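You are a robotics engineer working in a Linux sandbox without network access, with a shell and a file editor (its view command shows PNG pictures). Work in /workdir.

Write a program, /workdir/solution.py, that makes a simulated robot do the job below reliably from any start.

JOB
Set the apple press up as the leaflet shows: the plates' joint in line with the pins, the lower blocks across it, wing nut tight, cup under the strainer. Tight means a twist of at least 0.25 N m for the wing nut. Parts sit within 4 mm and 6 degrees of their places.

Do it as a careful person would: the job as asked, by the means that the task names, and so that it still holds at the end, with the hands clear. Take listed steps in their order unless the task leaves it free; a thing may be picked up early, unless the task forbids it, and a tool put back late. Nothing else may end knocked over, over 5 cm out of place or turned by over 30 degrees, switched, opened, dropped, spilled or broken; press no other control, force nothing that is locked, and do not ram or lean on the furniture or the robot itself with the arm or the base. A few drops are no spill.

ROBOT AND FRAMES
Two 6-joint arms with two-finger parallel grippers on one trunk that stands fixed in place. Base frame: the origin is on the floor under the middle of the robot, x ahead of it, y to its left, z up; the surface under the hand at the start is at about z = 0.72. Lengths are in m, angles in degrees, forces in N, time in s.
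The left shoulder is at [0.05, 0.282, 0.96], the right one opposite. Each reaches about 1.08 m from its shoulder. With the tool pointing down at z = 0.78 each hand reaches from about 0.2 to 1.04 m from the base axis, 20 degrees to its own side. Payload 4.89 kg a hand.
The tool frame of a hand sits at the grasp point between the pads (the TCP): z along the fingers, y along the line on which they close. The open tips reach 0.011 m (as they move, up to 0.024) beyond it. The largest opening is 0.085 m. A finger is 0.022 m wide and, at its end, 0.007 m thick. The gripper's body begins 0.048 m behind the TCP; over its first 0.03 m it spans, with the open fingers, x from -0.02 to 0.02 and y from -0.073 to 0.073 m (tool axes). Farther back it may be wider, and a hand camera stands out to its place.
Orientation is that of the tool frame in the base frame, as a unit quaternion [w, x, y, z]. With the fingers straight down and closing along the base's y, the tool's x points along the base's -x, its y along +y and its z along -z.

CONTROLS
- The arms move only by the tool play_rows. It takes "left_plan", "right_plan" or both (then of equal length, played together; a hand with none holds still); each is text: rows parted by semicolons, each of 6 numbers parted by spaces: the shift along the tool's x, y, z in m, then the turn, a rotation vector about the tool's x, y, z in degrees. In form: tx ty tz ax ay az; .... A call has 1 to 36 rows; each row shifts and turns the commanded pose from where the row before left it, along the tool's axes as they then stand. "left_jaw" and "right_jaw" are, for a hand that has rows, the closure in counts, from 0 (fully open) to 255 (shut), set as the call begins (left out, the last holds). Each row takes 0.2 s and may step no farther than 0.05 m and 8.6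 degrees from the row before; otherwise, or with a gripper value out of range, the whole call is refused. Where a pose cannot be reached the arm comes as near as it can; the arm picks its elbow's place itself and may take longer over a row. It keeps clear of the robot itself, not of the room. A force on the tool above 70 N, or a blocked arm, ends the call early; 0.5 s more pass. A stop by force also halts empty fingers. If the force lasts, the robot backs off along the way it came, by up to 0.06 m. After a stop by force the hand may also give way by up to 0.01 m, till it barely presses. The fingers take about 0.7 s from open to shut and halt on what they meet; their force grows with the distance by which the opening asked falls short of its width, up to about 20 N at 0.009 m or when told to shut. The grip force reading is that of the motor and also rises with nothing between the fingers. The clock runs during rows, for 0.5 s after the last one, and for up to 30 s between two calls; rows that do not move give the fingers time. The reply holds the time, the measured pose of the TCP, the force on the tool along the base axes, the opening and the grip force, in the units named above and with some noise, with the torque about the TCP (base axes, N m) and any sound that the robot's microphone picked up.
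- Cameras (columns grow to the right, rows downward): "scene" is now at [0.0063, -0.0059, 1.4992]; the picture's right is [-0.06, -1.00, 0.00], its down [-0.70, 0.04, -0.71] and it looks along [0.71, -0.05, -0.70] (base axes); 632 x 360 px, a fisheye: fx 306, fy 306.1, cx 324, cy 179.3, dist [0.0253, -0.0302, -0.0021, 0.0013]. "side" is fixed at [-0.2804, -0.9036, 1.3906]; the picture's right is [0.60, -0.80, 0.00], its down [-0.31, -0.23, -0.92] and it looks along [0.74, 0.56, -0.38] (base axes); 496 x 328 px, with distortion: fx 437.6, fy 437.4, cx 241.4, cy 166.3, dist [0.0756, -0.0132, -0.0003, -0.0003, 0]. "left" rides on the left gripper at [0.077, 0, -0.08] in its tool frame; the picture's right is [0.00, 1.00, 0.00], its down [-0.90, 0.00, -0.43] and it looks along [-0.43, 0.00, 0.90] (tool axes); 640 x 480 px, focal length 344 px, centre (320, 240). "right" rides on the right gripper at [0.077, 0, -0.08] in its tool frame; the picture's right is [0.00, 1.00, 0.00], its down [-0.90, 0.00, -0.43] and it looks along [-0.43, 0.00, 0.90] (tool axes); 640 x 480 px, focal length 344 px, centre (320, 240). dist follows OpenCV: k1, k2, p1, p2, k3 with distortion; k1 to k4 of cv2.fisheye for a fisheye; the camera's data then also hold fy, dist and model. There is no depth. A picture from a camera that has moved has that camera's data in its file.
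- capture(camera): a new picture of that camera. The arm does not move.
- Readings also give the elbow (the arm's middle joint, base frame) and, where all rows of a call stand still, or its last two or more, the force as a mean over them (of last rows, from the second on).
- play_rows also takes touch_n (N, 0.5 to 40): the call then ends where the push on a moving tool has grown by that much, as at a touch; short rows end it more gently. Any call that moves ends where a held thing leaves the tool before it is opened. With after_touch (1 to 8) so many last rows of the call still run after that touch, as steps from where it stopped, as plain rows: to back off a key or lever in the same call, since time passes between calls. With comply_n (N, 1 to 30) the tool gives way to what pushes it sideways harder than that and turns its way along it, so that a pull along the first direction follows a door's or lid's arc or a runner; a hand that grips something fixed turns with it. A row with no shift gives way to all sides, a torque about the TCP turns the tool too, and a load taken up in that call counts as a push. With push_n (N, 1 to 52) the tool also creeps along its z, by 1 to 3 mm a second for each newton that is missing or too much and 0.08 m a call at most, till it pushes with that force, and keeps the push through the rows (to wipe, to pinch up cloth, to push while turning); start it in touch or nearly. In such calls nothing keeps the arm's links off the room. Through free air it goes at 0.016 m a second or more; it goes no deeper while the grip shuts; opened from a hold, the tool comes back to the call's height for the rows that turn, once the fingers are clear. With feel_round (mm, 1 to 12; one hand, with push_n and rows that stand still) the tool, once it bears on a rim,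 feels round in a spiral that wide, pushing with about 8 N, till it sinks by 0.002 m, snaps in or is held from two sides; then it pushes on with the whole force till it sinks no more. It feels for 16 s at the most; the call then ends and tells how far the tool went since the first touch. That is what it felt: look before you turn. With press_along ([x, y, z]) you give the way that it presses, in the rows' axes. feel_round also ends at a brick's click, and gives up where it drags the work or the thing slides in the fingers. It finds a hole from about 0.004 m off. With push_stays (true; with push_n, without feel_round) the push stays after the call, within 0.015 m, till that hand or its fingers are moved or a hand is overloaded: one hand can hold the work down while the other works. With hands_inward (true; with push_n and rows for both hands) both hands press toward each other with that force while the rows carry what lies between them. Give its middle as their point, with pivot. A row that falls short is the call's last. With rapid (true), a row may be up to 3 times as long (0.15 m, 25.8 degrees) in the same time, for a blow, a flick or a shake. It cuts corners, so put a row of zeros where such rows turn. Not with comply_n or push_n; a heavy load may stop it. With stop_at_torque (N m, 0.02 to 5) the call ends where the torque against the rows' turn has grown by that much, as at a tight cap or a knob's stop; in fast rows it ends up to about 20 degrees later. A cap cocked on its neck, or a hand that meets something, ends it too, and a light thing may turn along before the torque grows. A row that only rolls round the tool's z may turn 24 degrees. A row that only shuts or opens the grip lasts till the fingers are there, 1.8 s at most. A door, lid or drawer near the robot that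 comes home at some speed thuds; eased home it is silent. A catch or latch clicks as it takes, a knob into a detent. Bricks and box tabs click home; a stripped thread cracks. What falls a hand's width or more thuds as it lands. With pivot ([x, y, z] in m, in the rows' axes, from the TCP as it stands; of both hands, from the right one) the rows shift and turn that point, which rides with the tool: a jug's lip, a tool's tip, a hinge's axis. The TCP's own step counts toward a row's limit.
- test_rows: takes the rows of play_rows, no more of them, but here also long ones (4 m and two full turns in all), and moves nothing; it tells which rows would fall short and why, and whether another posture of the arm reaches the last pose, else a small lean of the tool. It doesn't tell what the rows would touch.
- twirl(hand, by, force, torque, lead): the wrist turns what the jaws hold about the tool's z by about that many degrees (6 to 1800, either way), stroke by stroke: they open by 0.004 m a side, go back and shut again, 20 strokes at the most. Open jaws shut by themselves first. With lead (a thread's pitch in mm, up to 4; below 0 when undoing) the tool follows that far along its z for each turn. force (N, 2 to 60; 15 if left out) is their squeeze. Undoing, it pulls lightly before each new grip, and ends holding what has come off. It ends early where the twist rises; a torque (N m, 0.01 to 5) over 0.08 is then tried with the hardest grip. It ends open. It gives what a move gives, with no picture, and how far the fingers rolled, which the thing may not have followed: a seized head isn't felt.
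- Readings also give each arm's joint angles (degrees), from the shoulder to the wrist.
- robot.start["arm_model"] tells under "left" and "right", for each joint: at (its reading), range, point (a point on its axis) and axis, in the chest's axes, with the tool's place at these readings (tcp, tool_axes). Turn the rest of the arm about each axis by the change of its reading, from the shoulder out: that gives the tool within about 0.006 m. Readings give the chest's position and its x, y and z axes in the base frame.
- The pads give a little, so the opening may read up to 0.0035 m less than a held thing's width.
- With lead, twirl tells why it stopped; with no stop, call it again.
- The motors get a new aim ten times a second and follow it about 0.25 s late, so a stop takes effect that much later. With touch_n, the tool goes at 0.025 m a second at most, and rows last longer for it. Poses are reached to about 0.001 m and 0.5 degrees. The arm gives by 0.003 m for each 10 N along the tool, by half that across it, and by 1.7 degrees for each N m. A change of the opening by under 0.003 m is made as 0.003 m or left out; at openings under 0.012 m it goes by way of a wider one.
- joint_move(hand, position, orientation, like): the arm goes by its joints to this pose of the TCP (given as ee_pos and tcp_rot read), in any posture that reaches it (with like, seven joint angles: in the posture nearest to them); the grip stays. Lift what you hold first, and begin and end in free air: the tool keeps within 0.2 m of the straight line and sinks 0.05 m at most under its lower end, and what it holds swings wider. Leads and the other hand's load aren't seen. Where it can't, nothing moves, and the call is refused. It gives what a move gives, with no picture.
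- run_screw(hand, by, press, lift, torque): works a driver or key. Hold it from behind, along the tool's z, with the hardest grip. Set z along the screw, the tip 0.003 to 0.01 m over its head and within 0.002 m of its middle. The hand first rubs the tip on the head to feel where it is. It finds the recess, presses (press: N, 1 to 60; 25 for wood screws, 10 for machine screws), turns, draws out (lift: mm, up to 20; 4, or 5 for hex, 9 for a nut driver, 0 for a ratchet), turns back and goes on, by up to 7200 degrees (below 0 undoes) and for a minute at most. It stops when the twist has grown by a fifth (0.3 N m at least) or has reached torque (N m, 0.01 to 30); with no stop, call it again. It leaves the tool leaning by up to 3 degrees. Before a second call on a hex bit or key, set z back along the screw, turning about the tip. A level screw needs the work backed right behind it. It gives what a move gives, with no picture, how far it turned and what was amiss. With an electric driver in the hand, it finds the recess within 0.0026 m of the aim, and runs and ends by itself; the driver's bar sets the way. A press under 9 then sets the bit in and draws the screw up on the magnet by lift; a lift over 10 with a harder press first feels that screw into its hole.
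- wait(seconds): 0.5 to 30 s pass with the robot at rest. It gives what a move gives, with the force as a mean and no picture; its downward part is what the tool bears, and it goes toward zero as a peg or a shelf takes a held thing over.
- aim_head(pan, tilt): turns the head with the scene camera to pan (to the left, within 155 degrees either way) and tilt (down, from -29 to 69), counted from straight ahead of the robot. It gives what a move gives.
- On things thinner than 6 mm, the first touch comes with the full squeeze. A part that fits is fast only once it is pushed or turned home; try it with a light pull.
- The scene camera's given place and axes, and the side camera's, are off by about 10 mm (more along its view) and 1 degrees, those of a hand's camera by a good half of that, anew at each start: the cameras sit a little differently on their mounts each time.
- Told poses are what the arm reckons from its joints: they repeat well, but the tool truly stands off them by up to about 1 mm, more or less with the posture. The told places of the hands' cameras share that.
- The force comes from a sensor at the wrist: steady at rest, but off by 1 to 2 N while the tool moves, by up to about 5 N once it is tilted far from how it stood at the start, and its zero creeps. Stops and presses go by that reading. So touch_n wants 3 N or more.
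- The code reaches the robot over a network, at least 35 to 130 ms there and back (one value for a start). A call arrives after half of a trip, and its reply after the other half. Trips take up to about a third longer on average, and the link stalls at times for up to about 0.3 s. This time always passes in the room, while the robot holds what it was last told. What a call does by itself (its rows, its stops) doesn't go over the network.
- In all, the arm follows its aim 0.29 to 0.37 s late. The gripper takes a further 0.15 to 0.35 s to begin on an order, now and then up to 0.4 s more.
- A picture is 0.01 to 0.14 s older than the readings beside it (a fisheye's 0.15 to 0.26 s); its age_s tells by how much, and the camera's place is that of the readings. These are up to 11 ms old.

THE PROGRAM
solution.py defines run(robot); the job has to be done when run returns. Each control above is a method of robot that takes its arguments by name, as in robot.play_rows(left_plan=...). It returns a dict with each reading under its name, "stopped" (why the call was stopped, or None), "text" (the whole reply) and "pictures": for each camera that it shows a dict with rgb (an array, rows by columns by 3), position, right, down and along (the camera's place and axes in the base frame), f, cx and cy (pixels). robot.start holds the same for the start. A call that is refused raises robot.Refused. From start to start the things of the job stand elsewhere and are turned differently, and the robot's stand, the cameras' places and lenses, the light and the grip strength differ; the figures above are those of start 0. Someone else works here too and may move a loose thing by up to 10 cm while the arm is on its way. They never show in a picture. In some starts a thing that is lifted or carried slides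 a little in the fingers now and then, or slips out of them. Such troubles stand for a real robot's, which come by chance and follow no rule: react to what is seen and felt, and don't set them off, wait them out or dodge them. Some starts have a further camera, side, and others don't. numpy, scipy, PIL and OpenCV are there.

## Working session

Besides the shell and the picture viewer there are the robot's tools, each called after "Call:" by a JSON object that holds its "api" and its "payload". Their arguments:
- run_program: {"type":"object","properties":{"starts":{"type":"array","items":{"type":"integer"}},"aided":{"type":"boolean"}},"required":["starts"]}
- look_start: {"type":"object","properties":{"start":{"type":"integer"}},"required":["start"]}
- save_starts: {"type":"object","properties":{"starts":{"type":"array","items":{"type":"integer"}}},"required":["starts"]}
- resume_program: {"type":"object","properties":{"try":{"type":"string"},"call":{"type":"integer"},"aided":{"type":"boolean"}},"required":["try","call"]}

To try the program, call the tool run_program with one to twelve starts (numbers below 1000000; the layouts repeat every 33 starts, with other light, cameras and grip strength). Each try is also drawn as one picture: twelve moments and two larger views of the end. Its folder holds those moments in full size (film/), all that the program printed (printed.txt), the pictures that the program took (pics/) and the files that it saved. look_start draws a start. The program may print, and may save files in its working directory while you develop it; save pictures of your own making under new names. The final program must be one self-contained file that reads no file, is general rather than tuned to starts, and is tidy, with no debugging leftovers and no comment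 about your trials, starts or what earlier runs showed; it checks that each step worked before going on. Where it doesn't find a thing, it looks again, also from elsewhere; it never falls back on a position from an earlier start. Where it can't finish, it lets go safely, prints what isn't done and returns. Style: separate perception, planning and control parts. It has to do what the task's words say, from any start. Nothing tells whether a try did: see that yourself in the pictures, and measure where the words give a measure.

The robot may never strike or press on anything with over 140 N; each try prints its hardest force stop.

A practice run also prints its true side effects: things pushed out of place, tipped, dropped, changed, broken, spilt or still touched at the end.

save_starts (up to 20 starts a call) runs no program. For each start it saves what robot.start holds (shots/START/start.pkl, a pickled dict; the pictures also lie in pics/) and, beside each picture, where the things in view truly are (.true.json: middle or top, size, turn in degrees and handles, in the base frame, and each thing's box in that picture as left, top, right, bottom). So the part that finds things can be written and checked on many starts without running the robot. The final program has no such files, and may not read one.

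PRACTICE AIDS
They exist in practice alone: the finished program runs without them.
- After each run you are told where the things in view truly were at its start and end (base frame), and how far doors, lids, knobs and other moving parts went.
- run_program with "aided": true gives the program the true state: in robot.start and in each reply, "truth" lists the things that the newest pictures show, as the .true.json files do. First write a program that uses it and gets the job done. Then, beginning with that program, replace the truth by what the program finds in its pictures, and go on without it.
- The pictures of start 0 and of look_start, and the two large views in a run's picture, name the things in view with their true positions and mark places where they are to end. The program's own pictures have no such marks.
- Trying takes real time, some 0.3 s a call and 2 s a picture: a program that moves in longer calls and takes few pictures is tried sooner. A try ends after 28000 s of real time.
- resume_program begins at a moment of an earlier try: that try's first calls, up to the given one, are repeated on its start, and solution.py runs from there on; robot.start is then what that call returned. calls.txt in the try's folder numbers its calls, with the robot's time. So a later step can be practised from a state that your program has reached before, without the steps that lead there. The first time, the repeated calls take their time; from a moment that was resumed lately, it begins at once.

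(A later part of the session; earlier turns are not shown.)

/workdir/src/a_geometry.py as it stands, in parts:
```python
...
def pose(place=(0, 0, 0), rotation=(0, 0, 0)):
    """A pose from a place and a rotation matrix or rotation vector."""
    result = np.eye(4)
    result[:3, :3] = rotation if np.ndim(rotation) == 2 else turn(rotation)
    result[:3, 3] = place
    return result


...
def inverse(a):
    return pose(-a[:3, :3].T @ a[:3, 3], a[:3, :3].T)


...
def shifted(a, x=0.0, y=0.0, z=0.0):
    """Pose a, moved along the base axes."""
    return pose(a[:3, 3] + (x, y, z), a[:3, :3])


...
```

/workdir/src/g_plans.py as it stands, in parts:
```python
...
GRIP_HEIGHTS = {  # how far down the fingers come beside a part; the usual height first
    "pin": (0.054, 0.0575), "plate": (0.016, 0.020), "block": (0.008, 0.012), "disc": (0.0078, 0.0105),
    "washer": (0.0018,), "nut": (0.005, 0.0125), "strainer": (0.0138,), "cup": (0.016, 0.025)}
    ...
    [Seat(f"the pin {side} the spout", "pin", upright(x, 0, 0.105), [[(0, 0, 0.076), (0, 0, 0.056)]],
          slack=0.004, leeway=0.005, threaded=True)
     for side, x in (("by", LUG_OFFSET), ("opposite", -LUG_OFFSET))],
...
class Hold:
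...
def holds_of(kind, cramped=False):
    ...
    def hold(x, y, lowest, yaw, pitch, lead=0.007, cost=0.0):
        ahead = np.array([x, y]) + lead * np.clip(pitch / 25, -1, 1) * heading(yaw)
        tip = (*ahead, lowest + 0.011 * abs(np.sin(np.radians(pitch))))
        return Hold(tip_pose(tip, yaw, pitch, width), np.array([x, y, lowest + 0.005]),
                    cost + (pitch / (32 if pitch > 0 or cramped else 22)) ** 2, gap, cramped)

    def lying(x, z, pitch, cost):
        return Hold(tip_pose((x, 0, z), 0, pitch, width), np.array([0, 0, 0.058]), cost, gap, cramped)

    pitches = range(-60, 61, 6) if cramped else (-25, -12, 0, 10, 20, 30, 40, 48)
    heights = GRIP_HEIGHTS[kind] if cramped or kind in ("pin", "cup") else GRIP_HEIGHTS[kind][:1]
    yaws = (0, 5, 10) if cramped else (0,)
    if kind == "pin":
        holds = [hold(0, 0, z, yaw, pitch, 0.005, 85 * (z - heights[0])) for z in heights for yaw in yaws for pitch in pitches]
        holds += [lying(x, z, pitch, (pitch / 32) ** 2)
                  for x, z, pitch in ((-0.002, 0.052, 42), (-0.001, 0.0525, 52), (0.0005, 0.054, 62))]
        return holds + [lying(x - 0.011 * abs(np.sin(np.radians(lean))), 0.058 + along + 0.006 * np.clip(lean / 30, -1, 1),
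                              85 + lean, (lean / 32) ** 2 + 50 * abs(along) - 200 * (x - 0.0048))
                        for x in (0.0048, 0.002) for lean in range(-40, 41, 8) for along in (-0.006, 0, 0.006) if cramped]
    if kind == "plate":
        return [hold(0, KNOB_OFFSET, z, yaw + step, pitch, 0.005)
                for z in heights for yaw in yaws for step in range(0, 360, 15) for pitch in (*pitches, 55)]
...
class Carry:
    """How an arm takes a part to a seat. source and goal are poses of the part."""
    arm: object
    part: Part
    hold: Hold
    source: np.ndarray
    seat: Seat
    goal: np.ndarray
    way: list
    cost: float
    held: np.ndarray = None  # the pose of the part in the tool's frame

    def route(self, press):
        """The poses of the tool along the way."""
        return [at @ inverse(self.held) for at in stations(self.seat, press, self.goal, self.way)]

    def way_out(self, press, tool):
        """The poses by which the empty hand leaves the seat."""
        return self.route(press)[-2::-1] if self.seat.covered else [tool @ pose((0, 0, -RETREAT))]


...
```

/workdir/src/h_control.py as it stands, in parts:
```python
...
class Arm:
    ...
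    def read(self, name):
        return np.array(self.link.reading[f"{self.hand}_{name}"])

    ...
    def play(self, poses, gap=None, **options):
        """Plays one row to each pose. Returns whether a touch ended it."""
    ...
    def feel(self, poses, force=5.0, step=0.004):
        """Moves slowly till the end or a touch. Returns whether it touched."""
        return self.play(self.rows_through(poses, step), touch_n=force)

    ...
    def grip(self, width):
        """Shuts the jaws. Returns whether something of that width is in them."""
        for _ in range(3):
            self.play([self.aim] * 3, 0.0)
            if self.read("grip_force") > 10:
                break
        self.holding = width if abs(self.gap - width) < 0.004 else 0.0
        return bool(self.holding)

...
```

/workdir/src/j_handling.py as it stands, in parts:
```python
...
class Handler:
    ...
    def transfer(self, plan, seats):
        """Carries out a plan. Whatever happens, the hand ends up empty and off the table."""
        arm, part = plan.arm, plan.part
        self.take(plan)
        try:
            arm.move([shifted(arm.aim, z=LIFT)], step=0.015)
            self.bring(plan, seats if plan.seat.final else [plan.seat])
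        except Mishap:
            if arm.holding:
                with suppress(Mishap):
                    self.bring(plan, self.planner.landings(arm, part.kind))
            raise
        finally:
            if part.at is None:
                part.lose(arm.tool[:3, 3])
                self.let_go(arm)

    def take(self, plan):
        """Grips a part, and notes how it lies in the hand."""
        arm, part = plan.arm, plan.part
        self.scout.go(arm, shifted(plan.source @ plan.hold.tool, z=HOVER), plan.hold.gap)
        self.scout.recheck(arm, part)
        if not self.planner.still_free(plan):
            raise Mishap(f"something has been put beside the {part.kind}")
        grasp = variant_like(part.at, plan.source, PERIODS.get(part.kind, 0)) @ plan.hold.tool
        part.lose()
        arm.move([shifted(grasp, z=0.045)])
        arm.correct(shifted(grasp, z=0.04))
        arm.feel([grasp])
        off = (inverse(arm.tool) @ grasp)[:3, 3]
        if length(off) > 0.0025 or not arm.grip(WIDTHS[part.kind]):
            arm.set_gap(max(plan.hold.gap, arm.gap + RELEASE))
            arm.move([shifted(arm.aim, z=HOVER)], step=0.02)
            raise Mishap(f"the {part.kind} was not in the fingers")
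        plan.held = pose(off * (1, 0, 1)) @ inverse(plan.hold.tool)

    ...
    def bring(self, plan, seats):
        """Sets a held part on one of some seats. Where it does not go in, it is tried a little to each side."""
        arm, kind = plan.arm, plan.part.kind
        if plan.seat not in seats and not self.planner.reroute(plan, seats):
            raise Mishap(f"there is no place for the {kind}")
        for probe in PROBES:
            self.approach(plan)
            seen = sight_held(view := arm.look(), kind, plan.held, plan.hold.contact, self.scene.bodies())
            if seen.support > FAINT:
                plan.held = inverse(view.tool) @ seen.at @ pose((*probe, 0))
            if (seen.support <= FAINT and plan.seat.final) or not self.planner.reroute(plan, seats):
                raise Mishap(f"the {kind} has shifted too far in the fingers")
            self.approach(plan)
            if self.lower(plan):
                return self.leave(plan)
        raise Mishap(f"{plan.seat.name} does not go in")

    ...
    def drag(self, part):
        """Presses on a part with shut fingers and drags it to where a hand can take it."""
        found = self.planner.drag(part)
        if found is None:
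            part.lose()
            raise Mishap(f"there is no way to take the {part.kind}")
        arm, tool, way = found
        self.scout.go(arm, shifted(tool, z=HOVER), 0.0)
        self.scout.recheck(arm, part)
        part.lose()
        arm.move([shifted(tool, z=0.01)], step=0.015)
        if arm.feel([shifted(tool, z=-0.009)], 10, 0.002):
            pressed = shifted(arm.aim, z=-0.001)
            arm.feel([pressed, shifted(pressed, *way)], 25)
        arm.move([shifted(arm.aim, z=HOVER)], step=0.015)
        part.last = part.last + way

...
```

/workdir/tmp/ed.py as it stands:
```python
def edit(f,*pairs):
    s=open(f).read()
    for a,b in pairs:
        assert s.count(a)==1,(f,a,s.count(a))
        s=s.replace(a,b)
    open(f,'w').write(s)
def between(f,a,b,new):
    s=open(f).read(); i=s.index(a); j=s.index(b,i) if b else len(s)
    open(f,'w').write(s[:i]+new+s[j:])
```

```bash
cd /workdir; cat recorder.py dev.py; cat src/b_models.py
```

```text
# ---- development recorder ----
import pickle as _pickle, time as _time, traceback as _tb, builtins as _bi, random as _random
_LIMIT, _AGAIN, _DROPS = 1500, 12, 0
class _Recorder:
    def __init__(s, robot):
        s.robot, s.start, s.Refused, s.log, s.truth = robot, robot.start, robot.Refused, [], None
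        s.keep('start', {}, robot.start)
    def keep(s, name, args, reply):
        r = dict(reply)
        r['pictures'] = {c: {**p, 'rgb': cv2.imencode('.png', p['rgb'], [cv2.IMWRITE_PNG_COMPRESSION, 1])[1]} for c, p in (reply.get('pictures') or {}).items()}
        s.log.append((name, args, r))
    def __getattr__(s, name):
        def call(**args):
            if len(s.log) > _LIMIT: raise _Abort('dev abort')
            try:
                reply = getattr(s.robot, name)(**args)
            except s.Refused as e:
                s.log.append((name, args, {'refused': str(e)})); raise
            s.keep(name, args, reply)
            return reply
        return call
class _Abort(BaseException): pass
_run = run
def run(robot):
    rec = _Recorder(robot); t0 = _time.time(); again = []; events = []; out = open('debug.txt', 'w'); G = globals(); state = {}
    def note(*a): _bi.print(f'[{len(rec.log)-1}]', *a, file=out, flush=True)
    def say(*a):
        note(*a); _bi.print(f'[{len(rec.log)-1}]', *a)
        if str(a[0]).startswith('Giving'): note(_tb.format_exc())
        if str(a[0]).startswith('Trying'):
            again.append(1)
            if len(again) >= _AGAIN + 2 * _DROPS: raise _Abort('dev abort')
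    G['print'] = say
    def parts(scene): return [(p.kind, p.at, p.last, p.seat and p.seat.name) for p in scene.parts]
    def wrap(owner, name, before, after=None):
        old = owner[name] if isinstance(owner, dict) else getattr(owner, name)
        def new(*a, **k):
            e = dict(what=name, call=len(rec.log) - 1, parts=parts(state['scene']) if 'scene' in state else None, **before(*a, **k)); events.append(e)
            r = old(*a, **k)
            e['end'], e['after'] = len(rec.log) - 1, parts(state['scene']) if 'scene' in state else None
            if isinstance(r, (np.ndarray, bool, np.bool_)): e['result'] = r
            if isinstance(r, Sighting): e['result'], e['support'], e['colour'] = r.at, r.support, r.colour
            if after:
                try: after(e, r, *a, **k)
                except Exception as x: note('note failed', name, repr(x))
            return r
        owner.__setitem__(name, new) if isinstance(owner, dict) else setattr(owner, name, new)
    look = Arm.look
    def indexed(self):
        view = look(self); view.index = len(rec.log) - 1; return view
    Arm.look = indexed
    mm = lambda v: (np.asarray(v) * 1e3).round(1)
    def dev(a, b): d = inverse(a) @ b; return f'{mm(d[:3, 3])} {turn_of(d).round(1)}'
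    def local(at): d = inverse(state['scene'].press) @ at; return f'{mm(d[:3, 3]).round()} {turn_of(d).round()}'
    wrap(Scout, 'take_stock', lambda self: state.update(scene=self.scene, arms=self.arms) or {}, lambda e, r, self: note('missing', [p.kind for p in self.scene.missing()]))
    wrap(G, 'calibrate_by_press', lambda views, press: {}, lambda e, r, views, press: note('calibrated', len(views), round(r[1].support, 2), r[1].values.round(2)))
    wrap(G, 'sight_held', lambda view, kind, held, contact, *a: dict(index=view.index, kind=kind, held=held, contact=contact),
         lambda e, r, view, kind, held, *a: note('   held', round(r.support, 2), dev(view.tool @ held, r.at)))
    wrap(Handler, 'take', lambda self, plan: note('plan', plan.arm.hand, plan.seat.name, round(plan.cost, 2), 'lean', round(180 - lean_of(plan.hold.tool)), 'cramped' * plan.hold.cramped, local(plan.source))
         or dict(kind=plan.part.kind, hand=plan.arm.hand, source=plan.source, tool=plan.hold.tool, seat=plan.seat.name))
    wrap(Handler, 'lower', lambda self, plan: dict(kind=plan.part.kind, goal=plan.goal, held=plan.held, seat=plan.seat.name),
         lambda e, r, self, plan: note('   lower', plan.seat.name, r, mm((plan.arm.tool - plan.route(self.scene.press)[-1])[:3, 3])))
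    wrap(Handler, 'release', lambda self, plan: dict(kind=plan.part.kind, goal=plan.goal, held=plan.held, stroke=plan.seat.stroke, seat=plan.seat.name),
         lambda e, r, self, plan: note('   sits', state.pop('support', None), dev(plan.goal, r), 'miss', round(plan.seat.miss(self.scene.press, r), 2)))
    for name in ('sight_resting', 'sight_threaded'):
        def keep(*a, _old=G[name], **k):
            r = _old(*a, **k); state['support'] = round(r.support, 2); return r
        G[name] = keep
    wrap(Handler, 'adjust', lambda self, plan, at: say('Adjusting', plan.seat.name, dev(plan.goal, at)) or {})
    wrap(Handler, 'drag', lambda self, part: say('Dragging', part.kind, local(part.at)) or {})
    wrap(Handler, 'let_go', lambda self, arm: note('let go', round(arm.gap, 4), local(arm.tool)) or {})
    wrench = Handler.wrench
    def wrenched(crank, turned):
        r = wrench(crank, turned); note('wrench', round(turned), r, 'of', round(crank.travel)); return r
    Handler.wrench = staticmethod(wrenched)
    wrap(Scout, 'search', lambda self, part, *a: dict(kind=part.kind, fallen=part.fallen),
         lambda e, r, self, part, *a: note('search', part.kind, part.fallen, [v.index for v in r], None if part.at is None else local(part.at)))
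    wrap(Scene, 'detect', lambda self, views, area, doubted=(), **k: dict(views=[v.index for v in views], area=(area.frame, area.size, area.cell), doubted=[self.parts.index(p) for p in doubted], fallen=[p.fallen for p in self.parts]))
    wrap(Scene, 'detect_fallen', lambda self, views, kind, likely: dict(views=[v.index for v in views], kind=kind, likely=likely, fallen=[p.fallen for p in self.parts]))
    try:
        _run(rec)
    except _Abort:
        _bi.print('ABORT')
    except Exception as e:
        _bi.print(_tb.format_exc(), file=out); _bi.print('CRASH', repr(e))
    finally:
        _pickle.dump(rec.log, open('log.pkl', 'wb'))
        if 'scene' in state:
            _pickle.dump(dict(events=events, press=state['scene'].press, leaflet=state['scene'].leaflet,
                              lenses={a.hand: (a.lens.mount, a.lens.drift, a.lens.white) for a in state['arms']}), open('events.pkl', 'wb'))
        note('wall', round(_time.time() - t0), 'cpu', round(_time.process_time())); out.close()
import numpy; numpy.set_printoptions(suppress=True,linewidth=200)
import glob,pickle,sys,json,time
exec(''.join(open(f).read() for f in sorted(glob.glob('/workdir/src/*.py'))))
def loadv(run,n,hand,mount=np.eye(4),white=None,gap=.0852):
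    d=pickle.load(open(f'/workdir/runs/{run}/{n}.pkl','rb'))
    return View(d['pic'],Lens(mount,white),d.get('gap',gap))
def overlay(view,traces,sc=2,crop=None,g=.7):
    im=(255*(view.rgb/255.)**g).astype(np.uint8)[:,:,::-1]
    im=cv2.resize(im,None,fx=sc,fy=sc,interpolation=cv2.INTER_CUBIC)
    P=[]
    for t in traces:
        if t.view is not view or not len(t.points): continue
        _,w=t.matches(np.zeros(len(t.points)),1.2)
        for p,ww,o in zip(t.pixels,w,t.outline):
            q=((p+.5)*sc-.5).round().astype(int); P.append(q)
            cv2.circle(im,tuple(map(int,q)),1,(0,255,0) if ww>.4 else ((255,0,255) if o else (255,255,0)),-1)
    if crop is not None and (P or len(crop)==4):
        c=(np.min(P,0)+np.max(P,0))//2 if len(crop)==2 else np.array(crop[2:])*sc
        x=int(np.clip(c[0]-crop[0]//2,0,im.shape[1]-crop[0])); y=int(np.clip(c[1]-crop[1]//2,0,im.shape[0]-crop[1]))
        im=im[y:y+crop[1],x:x+crop[0]]
    return im[::-1,::-1]
def grid(ims,cols,out,sc=1):
    ims=list(ims)
    while len(ims)%cols: ims.append(ims[0]*0)
    g=np.vstack([np.hstack(ims[i:i+cols]) for i in range(0,len(ims),cols)])
    if sc!=1:g=cv2.resize(g,None,fx=sc,fy=sc,interpolation=cv2.INTER_CUBIC if sc>1 else cv2.INTER_AREA)
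    cv2.imwrite(out,g)
def edge_report(views,stage,x,context=(),span=5,bi=None):
    """per-edge offsets (mm) that would suit the pictures: (level, z)"""
    rows={}
    for v in views:
        cam,bodies=stage(x,v); im=v.image
        others=[b for b in v.fingers() if not any(b[0] is s for s,_ in bodies)]
        for k,b in enumerate(bodies):
            if bi is not None and k not in bi: continue
            t=Trace(v,im,cam,b,[*bodies,*context,*others],span)
            if not len(t.points): continue
            M=inverse(cam)@b[1]
            for (si,ej) in set(map(tuple,t.source)):
                m=(t.source==(si,ej)).all(1); sol=b[0][si]; P=t.points
                if isinstance(sol,Round):
                    d1=np.c_[unit(P[:,:2]-sol.at),np.zeros(len(P))]; d2=np.tile([0,0,1.],(len(P),1)); 
                    lab=f'r={length(P[m][0,:2]-sol.at)*1e3:.1f} z={P[m][0,2]*1e3:.1f}' if ej<len(sol.rims) else 'flank'
                    key=(si,lab)
                else:
                    e=sol.rims[ej]; tg=e[1][0]
                    d1=np.tile([tg[1],-tg[0],0] if abs(tg[2])<.5 else [1,0,0.],(len(P),1)); d2=np.tile([0,0,1.] if abs(tg[2])<.5 else [0,1.,0],(len(P),1))
                    key=(si,f'{(e[0].mean(0)*1e3).round(1)}'+(' vert' if abs(tg[2])>.5 else ''))
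                J=np.array([((v.pixels(carry(M,P+1e-3*d))-t.pixels)*t.normals).sum(1) for d in (d1,d2)]).T
                rows.setdefault(key,[]).append((J[m],t.steps[m],t.strengths[m]))
    for key in sorted(rows):
        J,S,W=(np.vstack(c) for c in zip(*rows[key])); d=np.zeros(2)
        if len(J)<12: continue
        for w in np.geomspace(span/2,.7,12):
            L=W*np.exp(-.5*((S-(J@d)[:,None])/w)**2); b=L.argmax(1); i=np.arange(len(J)); wt=L[i,b]
            H=(J.T*wt)@J+np.eye(2)*.5; d=np.linalg.solve(H,(J.T*wt)@S[i,b])
        print(int(key[0]),key[1],'n',len(J),'d',d.round(2),'sd',np.sqrt(np.diag(np.linalg.inv(H))).round(2),'sup',wt.mean().round(2))
KIND={'basket pin':'pin','half plate':'plate','oak block':'block','iron pressure disc':'disc','brass washer':'washer','little strainer':'strainer','green enamel cup':'cup','wing nut':'nut','pin holder':'holder','leaflet':'leaflet'}
def true_pose(t):
    k=KIND[t['name']]; T=upright(*t['centre'][:2],t['foot_top_z'][0],t['yaw'])
    return k,(T@upright(0,-.0325) if k=='plate' else T)
def truth_of(s):
    T={}
    for f in glob.glob(f'/workdir/shots/{s}/pics/*.true.json'):
        for t in json.load(open(f))['things']: T[(t['name'],tuple(t['centre']))]=t
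    return [true_pose(t) for t in T.values()]
def startv(s,h):
    d=pickle.load(open(f'/workdir/shots/{s}/start.pkl','rb')); return View(d['pictures'][h],Lens(),d.get(h+'_finger_gap'))
class Diverged(BaseException): pass
def load_log(run):
    d=sorted(glob.glob(f'/workdir/runs/{run}*'))[0]
    return pickle.load(open(d+'/log.pkl','rb'))
def thaw(r):
    r=dict(r); r['pictures']={c:{**p,'rgb':cv2.imdecode(p['rgb'],1)} for c,p in r['pictures'].items()}; return r
class Replay:
    class Refused(Exception): pass
    def __init__(s,run,until=None):
        s.log=load_log(run); s.i=0; s.start=thaw(s.log[0][2]); s.until=until or len(s.log)
    def __getattr__(s,name):
        def call(**a):
            s.i+=1
            if s.i>=s.until: raise Diverged('end')
            n,args,r=s.log[s.i]
            if n!=name: raise Diverged(f'{s.i}: {name} instead of {n}')
            if 'refused' in r: raise s.Refused(r['refused'])
            return thaw(r)
        return call
def log_views(log,lenses=None):
    """(index, view, truth) of all hand pictures"""
    lenses=lenses or {h:Lens() for h in ('left','right','scene')}; last=log[0][2]; out=[]
    for i,(n,a,r) in enumerate(log):
        if n=='capture':
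            h=a['camera']; v=View(thaw(r)['pictures'][h],lenses[h],last.get(h+'_finger_gap')); v.hand=h; v.index=i; v.truth=r.get('truth'); out.append(v)
        elif 'refused' not in r: last=r
    return out,lenses
class Fake:
    """a robot without a world, to try plans"""
    class Refused(Exception): pass
    def __init__(s,st):
        s.start=pickle.load(open(f'/workdir/shots/{st}/start.pkl','rb')); s.r=dict(s.start); s.rows=0; s.calls=0
    def play_rows(s,**a):
        s.r=dict(s.r); s.calls+=1
        for h in ('left','right'):
            if h+'_plan' in a:
                T=pose(s.r[h+'_ee_pos'],Rotation.from_quat(np.roll(s.r[h+'_tcp_rot'],-1)).as_matrix())
                for row in a[h+'_plan'].split(';'):
                    v=np.array(row.split(),float); assert length(v[:3])<=.05 and length(v[3:])<=8.6; T=T@pose(v[:3],v[3:]); s.rows+=1
                s.r[h+'_ee_pos']=T[:3,3]; s.r[h+'_tcp_rot']=np.roll(Rotation.from_matrix(T[:3,:3]).as_quat(),1)
                if h+'_jaw' in a: s.r[h+'_finger_gap']=.085-a[h+'_jaw']*.000333
        return s.r
    def wait(s,**a): return s.r
    def capture(s,camera): return s.start
def true_parts(views):
    """latest truth of each thing over views"""
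    T={}
    for v in views:
        for t in v.truth or []:
            if t['name'] in KIND: T[(t['name'],tuple(np.round(t['centre'],3)))]=t
    return [true_pose(t) for t in T.values()]
def err_of(kind,at,truth):
    c=[T for k,T in truth if k==kind]
    if not c: return None
    T=min(c,key=lambda T:length(T[:3,3]-at[:3,3]))
    return np.r_[(at[:3,3]-T[:3,3])*1e3,wrapped(yaw_of(at)-yaw_of(T),PERIODS[kind]) if kind in PERIODS else 0]
def stock_offline(run,until=None):
    """redo take_stock's perception on the logged views"""
    L=load_log(run)[:until]; V,lenses=log_views(L); 
    _,press=find_press([View(thaw(L[0][2])['pictures']['scene'],lenses['scene'])]); sc=Scene(press)
    hands=list(dict.fromkeys(v.hand for v in V if v.hand!='scene')); views=[]
    for i,h in enumerate(hands):
        own=[v for v in V if v.hand==h]
        class A: lens=lenses[h]; hand=h
        class S: scene=sc
        p=Scout.calibrate(S,A,own)
        if i: lenses[h].drift=sc.press@inverse(p); print('drift',((p[:3,3]-sc.press[:3,3])*1e3).round(2),round(yaw_of(lenses[h].drift),2))
        else: sc.press=p
        views+=own
    return sc,views,[v for v in V if v.hand=='scene'],true_parts(V)
def crop_at(view,point,traces=(),half=40,sc=4):
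    p=view.pixels(carry(inverse(view.camera),point))
    return overlay(view,traces,sc,(2*half*sc,2*half*sc,int(p[0]),int(p[1])))
def show_fit(views,kind,at,context=(),half=40,sc=4):
    out=[]
    for v in views:
        b=(SHAPES[kind],at); t=Trace(v,v.image,v.camera,b,[b,*context,*v.fingers()],2.5)
        out.append(crop_at(v,carry(at,middle_of(SHAPES[kind])),[t],half,sc))
    return out
def calibrated_views(run):
    L=load_log(run)
    import io,contextlib
    n=int([l for l in open(sorted(glob.glob(f'/workdir/runs/{run}*'))[0]+'/printed.txt') if l.split()[1:2] in(['left'],['right'])][1].split()[0][1:-1])+1
    with contextlib.redirect_stdout(io.StringIO()): sc,views,ov,truth=stock_offline(run,n)
    V,_=log_views(L,{**{v.hand:v.lens for v in views},'scene':ov[0].lens})
    return sc,{v.index:v for v in V},L
class Run:
    def __init__(s,run):
        s.dir=sorted(glob.glob(f'/workdir/runs/{run}*'))[0]; s.name=s.dir.split('/')[-1]; s.log=pickle.load(open(s.dir+'/log.pkl','rb'))
        d=pickle.load(open(s.dir+'/events.pkl','rb')); s.events,s.press,s.leaflet=d['events'],d['press'],d['leaflet']
        s.lenses={h:Lens(*v) for h,v in d['lenses'].items()}; s.lenses['scene']=Lens()
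    def view(s,i):
        n,a,r=s.log[i]; h=a['camera']; last=next(x[2] for x in s.log[i::-1] if x[0]!='capture' and 'refused' not in x[2])
        v=View(thaw(r)['pictures'][h],s.lenses[h],last.get(h+'_finger_gap')); v.hand,v.index,v.truth=h,i,r.get('truth'); return v
    def scene(s,parts):
        S=Scene(s.press); S.leaflet=s.leaflet; seats={x.name:x for st in STEPS for x in st}
        for p,(k,at,last,seat) in zip(S.parts,parts): p.at,p.last,p.seat=at,last,seats.get(seat)
        return S
    def of(s,what): return [e for e in s.events if e['what']==what]
NAME={v:k for k,v in KIND.items()}
def true_near(view,kind,point):
    c=[t for t in view.truth or [] if t['name']==NAME[kind]]
    return min(c,key=lambda t:length(np.array(t['centre'])-point)) if c else None
def planner_at(R,parts,call):
    class Rb: start=R.log[0][2]; Refused=Exception
    link=Link(Rb); link.reading=next(x[2] for x in R.log[call::-1] if x[0]!='capture' and 'refused' not in x[2])
    for a in link.arms: a.lens=R.lenses[a.hand]; a.aim=a.tool
    S=R.scene(parts); return S,Planner(S,link.arms),link.arms
def load_items(name='items'):
    items=pickle.load(open(f'/workdir/tmp/{name}.pkl','rb')); seats={x.name:x for st in STEPS for x in st}
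    for it in items:
        v=it['view']=View(it['pic'],Lens(*it['lens']),it['gap']); v.truth,v.hand=it['truth'],it['hand']
        S=it['scene']=Scene(it['press']); S.leaflet=it['leaflet']
        for p,(k,at,last,seat) in zip(S.parts,it['parts']): p.at,p.last,p.seat=at,last,seats.get(seat)
    return items
# =============================================================================
# Models of the things, each in its own frame with z = 0 at its foot
# =============================================================================

PAINTS = {  # colours as shares of the table's; None where they cannot be foretold
    "table": (1.0, 1.0, 1.0), "red": (0.67, 0.22, 0.2), "iron": (0.17, 0.17, 0.18),
    "oak": (0.67, 0.49, 0.33), "stave": (0.67, 0.49, 0.33), "beech": (0.78, 0.61, 0.39), "walnut": (0.42, 0.3, 0.22),
    "green": (0.42, 0.58, 0.46), "pulp": (0.72, 0.54, 0.26),
    "ink": (0.3, 0.22, 0.15), "pad": (0.55, 0.56, 0.62), "rubber": (0.2, 0.2, 0.2),
    "brass": None, "steel": None, "mesh": None, "enamel": None, "paper": None, "print": None, "unknown": None,
}

LUG_OFFSET, RING_OFFSET, SCREW_TOP, THREAD_PITCH = 0.086, 0.143, 0.2485, 0.002
BOARD = [box("stave", (-0.110, 0.200), (-0.105, 0.105), (0, 0.010), 0.006),
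         Round("ink", 0.0328, 0.010, 0.0105, 0.0312, (RING_OFFSET, 0), 0.005)]
FRAME = [
    *[Round("red", 0.009, 0.010, 0.087, at=0.096 * heading(a), spacing=0) for a in (60, 180, 300)],
    Round("red", 0.104, 0.0885, 0.1015, 0.100, spacing=0.006),
    Round("red", 0.101, 0.0865, 0.0905, spacing=0),
    box("red", (0.100, 0.120), (-0.013, 0.013), (0.0765, 0.0985), 0),
    Round("red", 0.024, 0.0755, 0.0805, 0.018, (RING_OFFSET, 0)),
    Round("stave", 0.0754, 0.0905, 0.1645, 0.067, spacing=0, roomy=True),
    Round("iron", 0.077, 0.1445, 0.1565, 0.0754, spacing=0.006, roomy=True),
    Round("iron", 0.077, 0.1055, 0.1175, 0.0754, spacing=0.006),
    Round("pulp", 0.067, 0.0905, 0.145, spacing=0),
    Round("steel", 0.0078, 0.145, 0.2435, spacing=0.004),
    Round("steel", 0.005, 0.2435, SCREW_TOP, spacing=0),
    *[Round("iron", 0.0073, z, z + 0.012, 0.004, (s * LUG_OFFSET, 0), 0.002) for s in (1, -1) for z in (0.1055, 0.1445)],
]
PRESS = BOARD + FRAME  # on the screw's axis, x toward the ring

STAND = [Prism("paper", [(-0.097, 0), (0.097, 0), (0.06, 0.268), (0.057, 0.268)], -0.216, 0.216, spacing=0)]
DRAWINGS = [box("print", (x0 / 1000, x1 / 1000), (y0 / 1000, y1 / 1000), (0, 0.002), 0) for x0, x1, y0, y1 in (
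    (-195, -115, 200, 255), (-85, -20, 200, 240), (15, 80, 200, 245), (120, 190, 190, 240),
    (-185, -120, 100, 150), (-85, -20, 100, 145), (20, 85, 100, 130), (125, 185, 100, 145),
    (-203, -125, 10, 70), (-100, -35, 15, 65), (20, 85, 20, 75), (108, 200, 15, 77))]


def leaflet_bodies(at):
    """The leaflet on its stand: x along its lower edge, y away from the reader."""
    return [(STAND, at @ pose(rotation=np.array([[0, 0, 1.0], [1, 0, 0], [0, 1, 0]]))),
            (DRAWINGS, at @ pose((0, -0.097, 0), (60, 0, 0)))]


KNOB_OFFSET = 0.038
HALF_DISC = [0.064 * heading(a) for a in np.linspace(0.9, 179.1, 25)]
SHAPES = {
    "pin": [Round("brass", 0.0069, 0.0517, 0.0656, spacing=0.0015), Round("steel", 0.003, 0.0012, 0.0515, spacing=0.002)],
    "holder": [box("walnut", (-0.045, 0.045), (-0.020, 0.020), (0, 0.034))],
    "plate": [Prism("beech", [*HALF_DISC, (-0.010, 0.001), (-0.010, 0.010), (0.010, 0.010), (0.010, 0.001)],
                    0, 0.014, rectangle(-0.010, 0.010, -0.010, 0.010)),
              Round("walnut", 0.007, 0.014, 0.0316, at=(0, KNOB_OFFSET), spacing=0.002)],
    "block": [box("oak", (-0.0447, 0.0447), (-0.0107, 0.0107), (0, 0.0217))],
    "disc": [Round("iron", 0.045, 0, 0.006, 0.009), Round("iron", 0.019, 0.006, 0.018, 0.009, spacing=0.002)],
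    "washer": [Round("brass", 0.017, 0, 0.0089, 0.0088, spacing=0.0015)],
    "nut": [Round("red", 0.016, 0, 0.024, 0.0075, spacing=0.002),
            box("red", (0.015, 0.0395), (-0.004, 0.004), (0.0085, 0.029), 0.002),
            box("red", (-0.0395, -0.015), (-0.004, 0.004), (0.0085, 0.029), 0.002)],
    "strainer": [Round("mesh", 0.0165, 0.02, 0.0208, spacing=0.002), Round("steel", 0.0215, 0.0122, 0.021, 0.0165),
                 Round("steel", 0.0135, 0, 0.02, spacing=0.004)],
    "cup": [Round("green", 0.0273, 0.0474, 0.0483, 0.0256, spacing=0.002),
            Round("enamel", 0.0266, 0.02, 0.0474, 0.0256, spacing=0),
            Round("enamel", 0.0251, 0.0023, 0.02, 0.0245), Round("enamel", 0.0235, 0, 0.003, spacing=0)],
}
COUNTS = {"holder": 1, "pin": 2, "plate": 2, "block": 4, "disc": 1, "washer": 1, "nut": 1, "strainer": 1, "cup": 1}
PERIODS = {"holder": 180, "plate": 360, "block": 180, "nut": 180}  # the turn after which a thing looks the same


def tip_reach(gap):
    """How far the finger tips stand out beyond the TCP at an opening."""
    return float(np.sqrt(0.05715 ** 2 - (gap / 2 - 0.0051) ** 2) - 0.0322)


PAD_FACE = [(-0.011, -0.0375), (0.011, -0.0375), (0.011, -0.003), (0.009, 0), (-0.009, 0), (-0.011, -0.003)]
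PAD = [Prism("rubber", PAD_FACE, 0, 0.0015, spacing=0.002), Prism("pad", PAD_FACE, 0.0015, 0.007, spacing=0.002)]
FINGER_BACK = [box("unknown", (-0.008, 0.008), (-0.040, -0.004), (0.007, 0.017), 0),
               box("unknown", (-0.016, 0.016), (-0.070, -0.036), (0.003, 0.022), 0),
               box("unknown", (-0.022, 0.022), (-0.110, -0.046), (0.018, 0.060), 0),
               box("unknown", (-0.022, 0.022), (-0.110, -0.060), (-0.012, 0.018), 0)]


def finger_poses(tool, gap):
    """The frames of both fingers: at the tip, y along the finger, z outward from the pad's face."""
    return [tool @ pose((0, s * (gap / 2 + 0.0003), tip_reach(gap)), np.array([[-s, 0, 0], [0, 0, s], [0, 1, 0]], float))
            for s in (1, -1)]


def finger_bodies(tool, gap):
    return [(shape, at) for at in finger_poses(tool, gap) for shape in (PAD, FINGER_BACK)]
```

```bash
cd /workdir; cat > tmp/e30.py <<'EOF'
from ed import *
edit('/workdir/src/g_plans.py',
 ('''    held: np.ndarray = None  # the pose of the part in the tool's frame
''','''    gripped: np.ndarray = None  # the pose of the part in the tool's frame, as the fingers shut on it
    held: np.ndarray = None  # that pose as it is reckoned now
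'''),
 ('"pin": (0.054, 0.0575)','"pin": (0.054, 0.0565)'),
 ('hold(0, 0, z, yaw, pitch, 0.005, 85 * (z - heights[0]))','hold(0, 0, z, yaw, pitch, cost=120 * (z - heights[0]))'),
 ('slack=0.004, leeway=0.005, threaded=True','slack=0.005, leeway=0.004, threaded=True'))
edit('/workdir/src/j_handling.py',
 ('plan.held = pose(off * (1, 0, 1)) @ inverse(plan.hold.tool)','plan.held = plan.gripped = pose(off * (1, 0, 1)) @ inverse(plan.hold.tool)'),
 ('kind, plan.held, plan.hold.contact','kind, plan.gripped, plan.hold.contact'),
 ('''        if arm.feel([shifted(tool, z=-0.009)], 10, 0.002):
            pressed = shifted(arm.aim, z=-0.001)
''','''        if arm.feel([shifted(tool, z=-0.012)], step=0.002):
            pressed = shifted(arm.aim, z=-0.003)
'''))
edit('/workdir/src/h_control.py',
 ('''            self.play([self.aim] * 3, 0.0)
            if self.read("grip_force")''','''            with suppress(Mishap):
                self.play([self.aim] * 3, 0.0)
            if self.read("grip_force")'''))
EOF
cd tmp && python e30.py && cd .. && python build.py; cat tmp/b9.py; python tmp/calls.py 024_start27 300 325; cat src/a_geometry.py | head -40
```

```text
2388 lines
import sys; sys.path.insert(0,'/workdir')
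from dev import *
def why(P,arms,part,holds,n=4):
    S=P.scene; src=variants(part.at,PERIODS.get(part.kind,0))
    for arm in arms:
        ob=P.obstacles(arm,part); G=src[:,None]@tools_of(holds); cloud=gripper_cloud(holds[0].gap,True)
        T=np.array([pose((0,0,z)) for z in (0,.025,HOVER)])@G[:,:,None]; ok=np.isfinite(P.costs(arm,T))&(G[...,2,2]<-.45); res=[]
        for i,j in zip(*np.nonzero(ok)):
            room=ob.clearance(np.concatenate([spread_out(T[i,j],cloud),arm.kinematics.solve(T[i,j])[2]],1))
            res.append((room.min(),room,i,j))
        res.sort(key=lambda r:-r[0]); print(arm.hand,len(res))
        for m,room,i,j in res[:n]:
            pts=np.concatenate([spread_out(T[i,j],cloud),arm.kinematics.solve(T[i,j])[2]],1); k=room.argmin()
            each=ob.clearance(pts[k][:,None]); w=each.argmin()
            print((room*1e3).round(1),'yaw',round(yaw_and_tilt(G[i,j])[0]),yaw_and_tilt(G[i,j])[1].round(),'worst',cloud[w].round(3) if w<len(cloud) else 'arm',carry(inverse(S.press),pts[k][w,:3]).round(3))
def show(S,p): print(None if p is None else (p.arm.hand,p.seat.name,round(p.cost,1),round(180-lean_of(p.source@p.hold.tool)),p.hold.cramped,(inverse(S.press)@p.goal)[:3,3].round(3)))
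if __name__=='__main__':
    R=Run('022_start27'); e=R.of('take')[-1]
    S,P,arms=planner_at(R,R.of('detect')[-1]['after'],e['call'])
    for a in arms: a.aim=P.homes[a]
    pins=S.loose('pin'); pins[1].at,pins[1].seat=S.press@STEPS[0][1].at,STEPS[0][1]
    for _ in range(2):
        t=time.time(); p=P.next_carry(pins[:1],STEPS[0][:1]); show(S,p); print(time.time()-t)
        if p is None: why(P,arms,pins[0],holds_of('pin',True))
        if p is None or p.seat.final: break
        p.part.at=p.goal
    for seats in STEPS[:4]:
        for s in seats:
            c=S.loose(s.kind)
            if c and all(q.seat is not s for q in S.parts): c[0].at,c[0].seat=S.press@s.at,s
    d=S.loose('disc')[0]; t=time.time(); r=P.drag(d); print(time.time()-t)
    if r:
        print(r[0].hand,(inverse(d.at)@r[1]@pose((0,0,tip_reach(0))))[:3,3].round(3),yaw_and_tilt(r[1]),r[2]); d.at=shifted(d.at,*r[2]); show(S,P.next_carry([d],STEPS[4]))
300 play r 1 {} t 629.3 [ 0.8708 -0.165   0.9559] gap 0.022 F [0.3, -0.3, -1.2]  []
301 play r 21 {'touch_n': 5.0} t 634.2 [ 0.8719 -0.0846  0.9435] gap 0.022 F [0.3, -0.2, -1.1]  []
302 play r 1 {'touch_n': 5.0} t 635.2 [ 0.8718 -0.0846  0.9436] gap 0.022 F [0.0, -0.4, -1.4]  []
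303 wait r 0 {'seconds': 0.5} t 636.2 [ 0.8718 -0.0846  0.9436] gap 0.022 F [0.2, -0.4, -1.1]  []
304 play r 1 {} t 637.1 [ 0.8705 -0.0858  0.9442] gap 0.022 F [0.1, -0.1, -0.8]  []
305 play r 7 {'touch_n': 5.0} t 639.4 [ 0.8709 -0.0857  0.9364] gap 0.022 F [0.2, 0.2, 0.0] stopped in row 7 (right hand): the force on the tool changed by as muc []
306 play r 2 {'right_jaw': 168} t 640.9 [ 0.8709 -0.0857  0.9365] gap 0.0288 F [0.2, -0.1, -0.5]  []
307 play r 4 {} t 642.4 [ 0.8706 -0.1049  0.9878] gap 0.0288 F [0.0, -0.1, -0.9]  []
308 wait r 0 {'seconds': 0.5} t 643.5 [ 0.8705 -0.1048  0.9878] gap 0.0288 F [0.0, 0.0, -0.7]  []
309 capture right
310 play r 36 {'right_jaw': 0} t 655.2 [ 0.3155 -0.6656  1.1072] gap 0.0853 F [0.6, -0.1, -0.3]  []
311 play r 2 {'right_jaw': 0} t 656.4 [ 0.3156 -0.6657  1.1072] gap 0.0853 F [0.8, 0.0, -0.3]  []
312 wait r 0 {'seconds': 0.5} t 657.4 [ 0.3156 -0.6657  1.1072] gap 0.0853 F [0.8, 0.0, -0.3]  []
313 play r 1 {} t 658.4 [ 0.3123 -0.6625  1.1108] gap 0.0853 F [0.7, 0.1, -0.4]  []
314 play l 36 {'left_jaw': 255} t 667.3 [0.9965 0.0485 0.8256] gap 0.0 F [-0.2, -0.7, -0.7]  []
315 play l 3 {'left_jaw': 255} t 668.6 [1.0091 0.0261 0.8188] gap 0.0 F [-0.9, -0.2, -0.4]  []
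316 wait l 0 {'seconds': 0.5} t 669.7 [1.0092 0.0263 0.819 ] gap 0.0 F [-0.7, -0.5, -0.2]  []
317 play l 1 {} t 670.6 [1.0097 0.0233 0.8231] gap 0.0 F [-0.6, -0.6, -0.6]  []
318 wait l 0 {'seconds': 0.5} t 671.7 [1.0098 0.0236 0.8233] gap 0.0 F [-0.6, -0.6, -0.7]  []
319 capture left
320 play l 4 {} t 673.9 [1.01   0.0234 0.7635] gap 0.0 F [-0.7, -0.5, 0.0]  []
321 play l 10 {'touch_n': 10} t 676.6 [1.0095 0.0235 0.7494] gap 0.0 F [-2.3, -2.4, 7.3]  []
322 play l 5 {} t 678.3 [1.0097 0.0237 0.8139] gap 0.0 F [-0.8, -1.0, -0.8]  []
323 play l 36 {'left_jaw': 0} t 686.6 [0.9081 0.1644 1.1092] gap 0.0853 F [-0.8, -0.4, -0.2]  []
324 wait l 0 {'seconds': 0.5} t 687.7 [0.908  0.1644 1.1093] gap 0.0853 F [-0.8, -0.4, -0.2]  []
325 capture left
"""Sets up the apple press with two arms.

Sections: geometry, models of the things, perception, planning, control, the job.
Lengths are in metres, angles in degrees, poses are 4x4 matrices in the base frame.
"""
import itertools
from contextlib import suppress
from dataclasses import dataclass, field, replace
from functools import cache, cached_property

import cv2
import numpy as np
from scipy.ndimage import distance_transform_edt
from scipy.spatial.transform import Rotation

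# =============================================================================
# Geometry
# =============================================================================


def turn(vector):
    """The rotation matrix of a rotation vector in degrees."""
    return cv2.Rodrigues(np.radians(np.asarray(vector, float)))[0]


def turn_of(matrix):
    """The rotation vector, in degrees, of a rotation matrix or a pose."""
    return Rotation.from_matrix(matrix[:3, :3]).as_rotvec(degrees=True)


def pose(place=(0, 0, 0), rotation=(0, 0, 0)):
    """A pose from a place and a rotation matrix or rotation vector."""
    result = np.eye(4)
    result[:3, :3] = rotation if np.ndim(rotation) == 2 else turn(rotation)
    result[:3, 3] = place
    return result


def upright(x=0.0, y=0.0, z=0.0, yaw=0.0):
    return pose((x, y, z), (0, 0, yaw))
```

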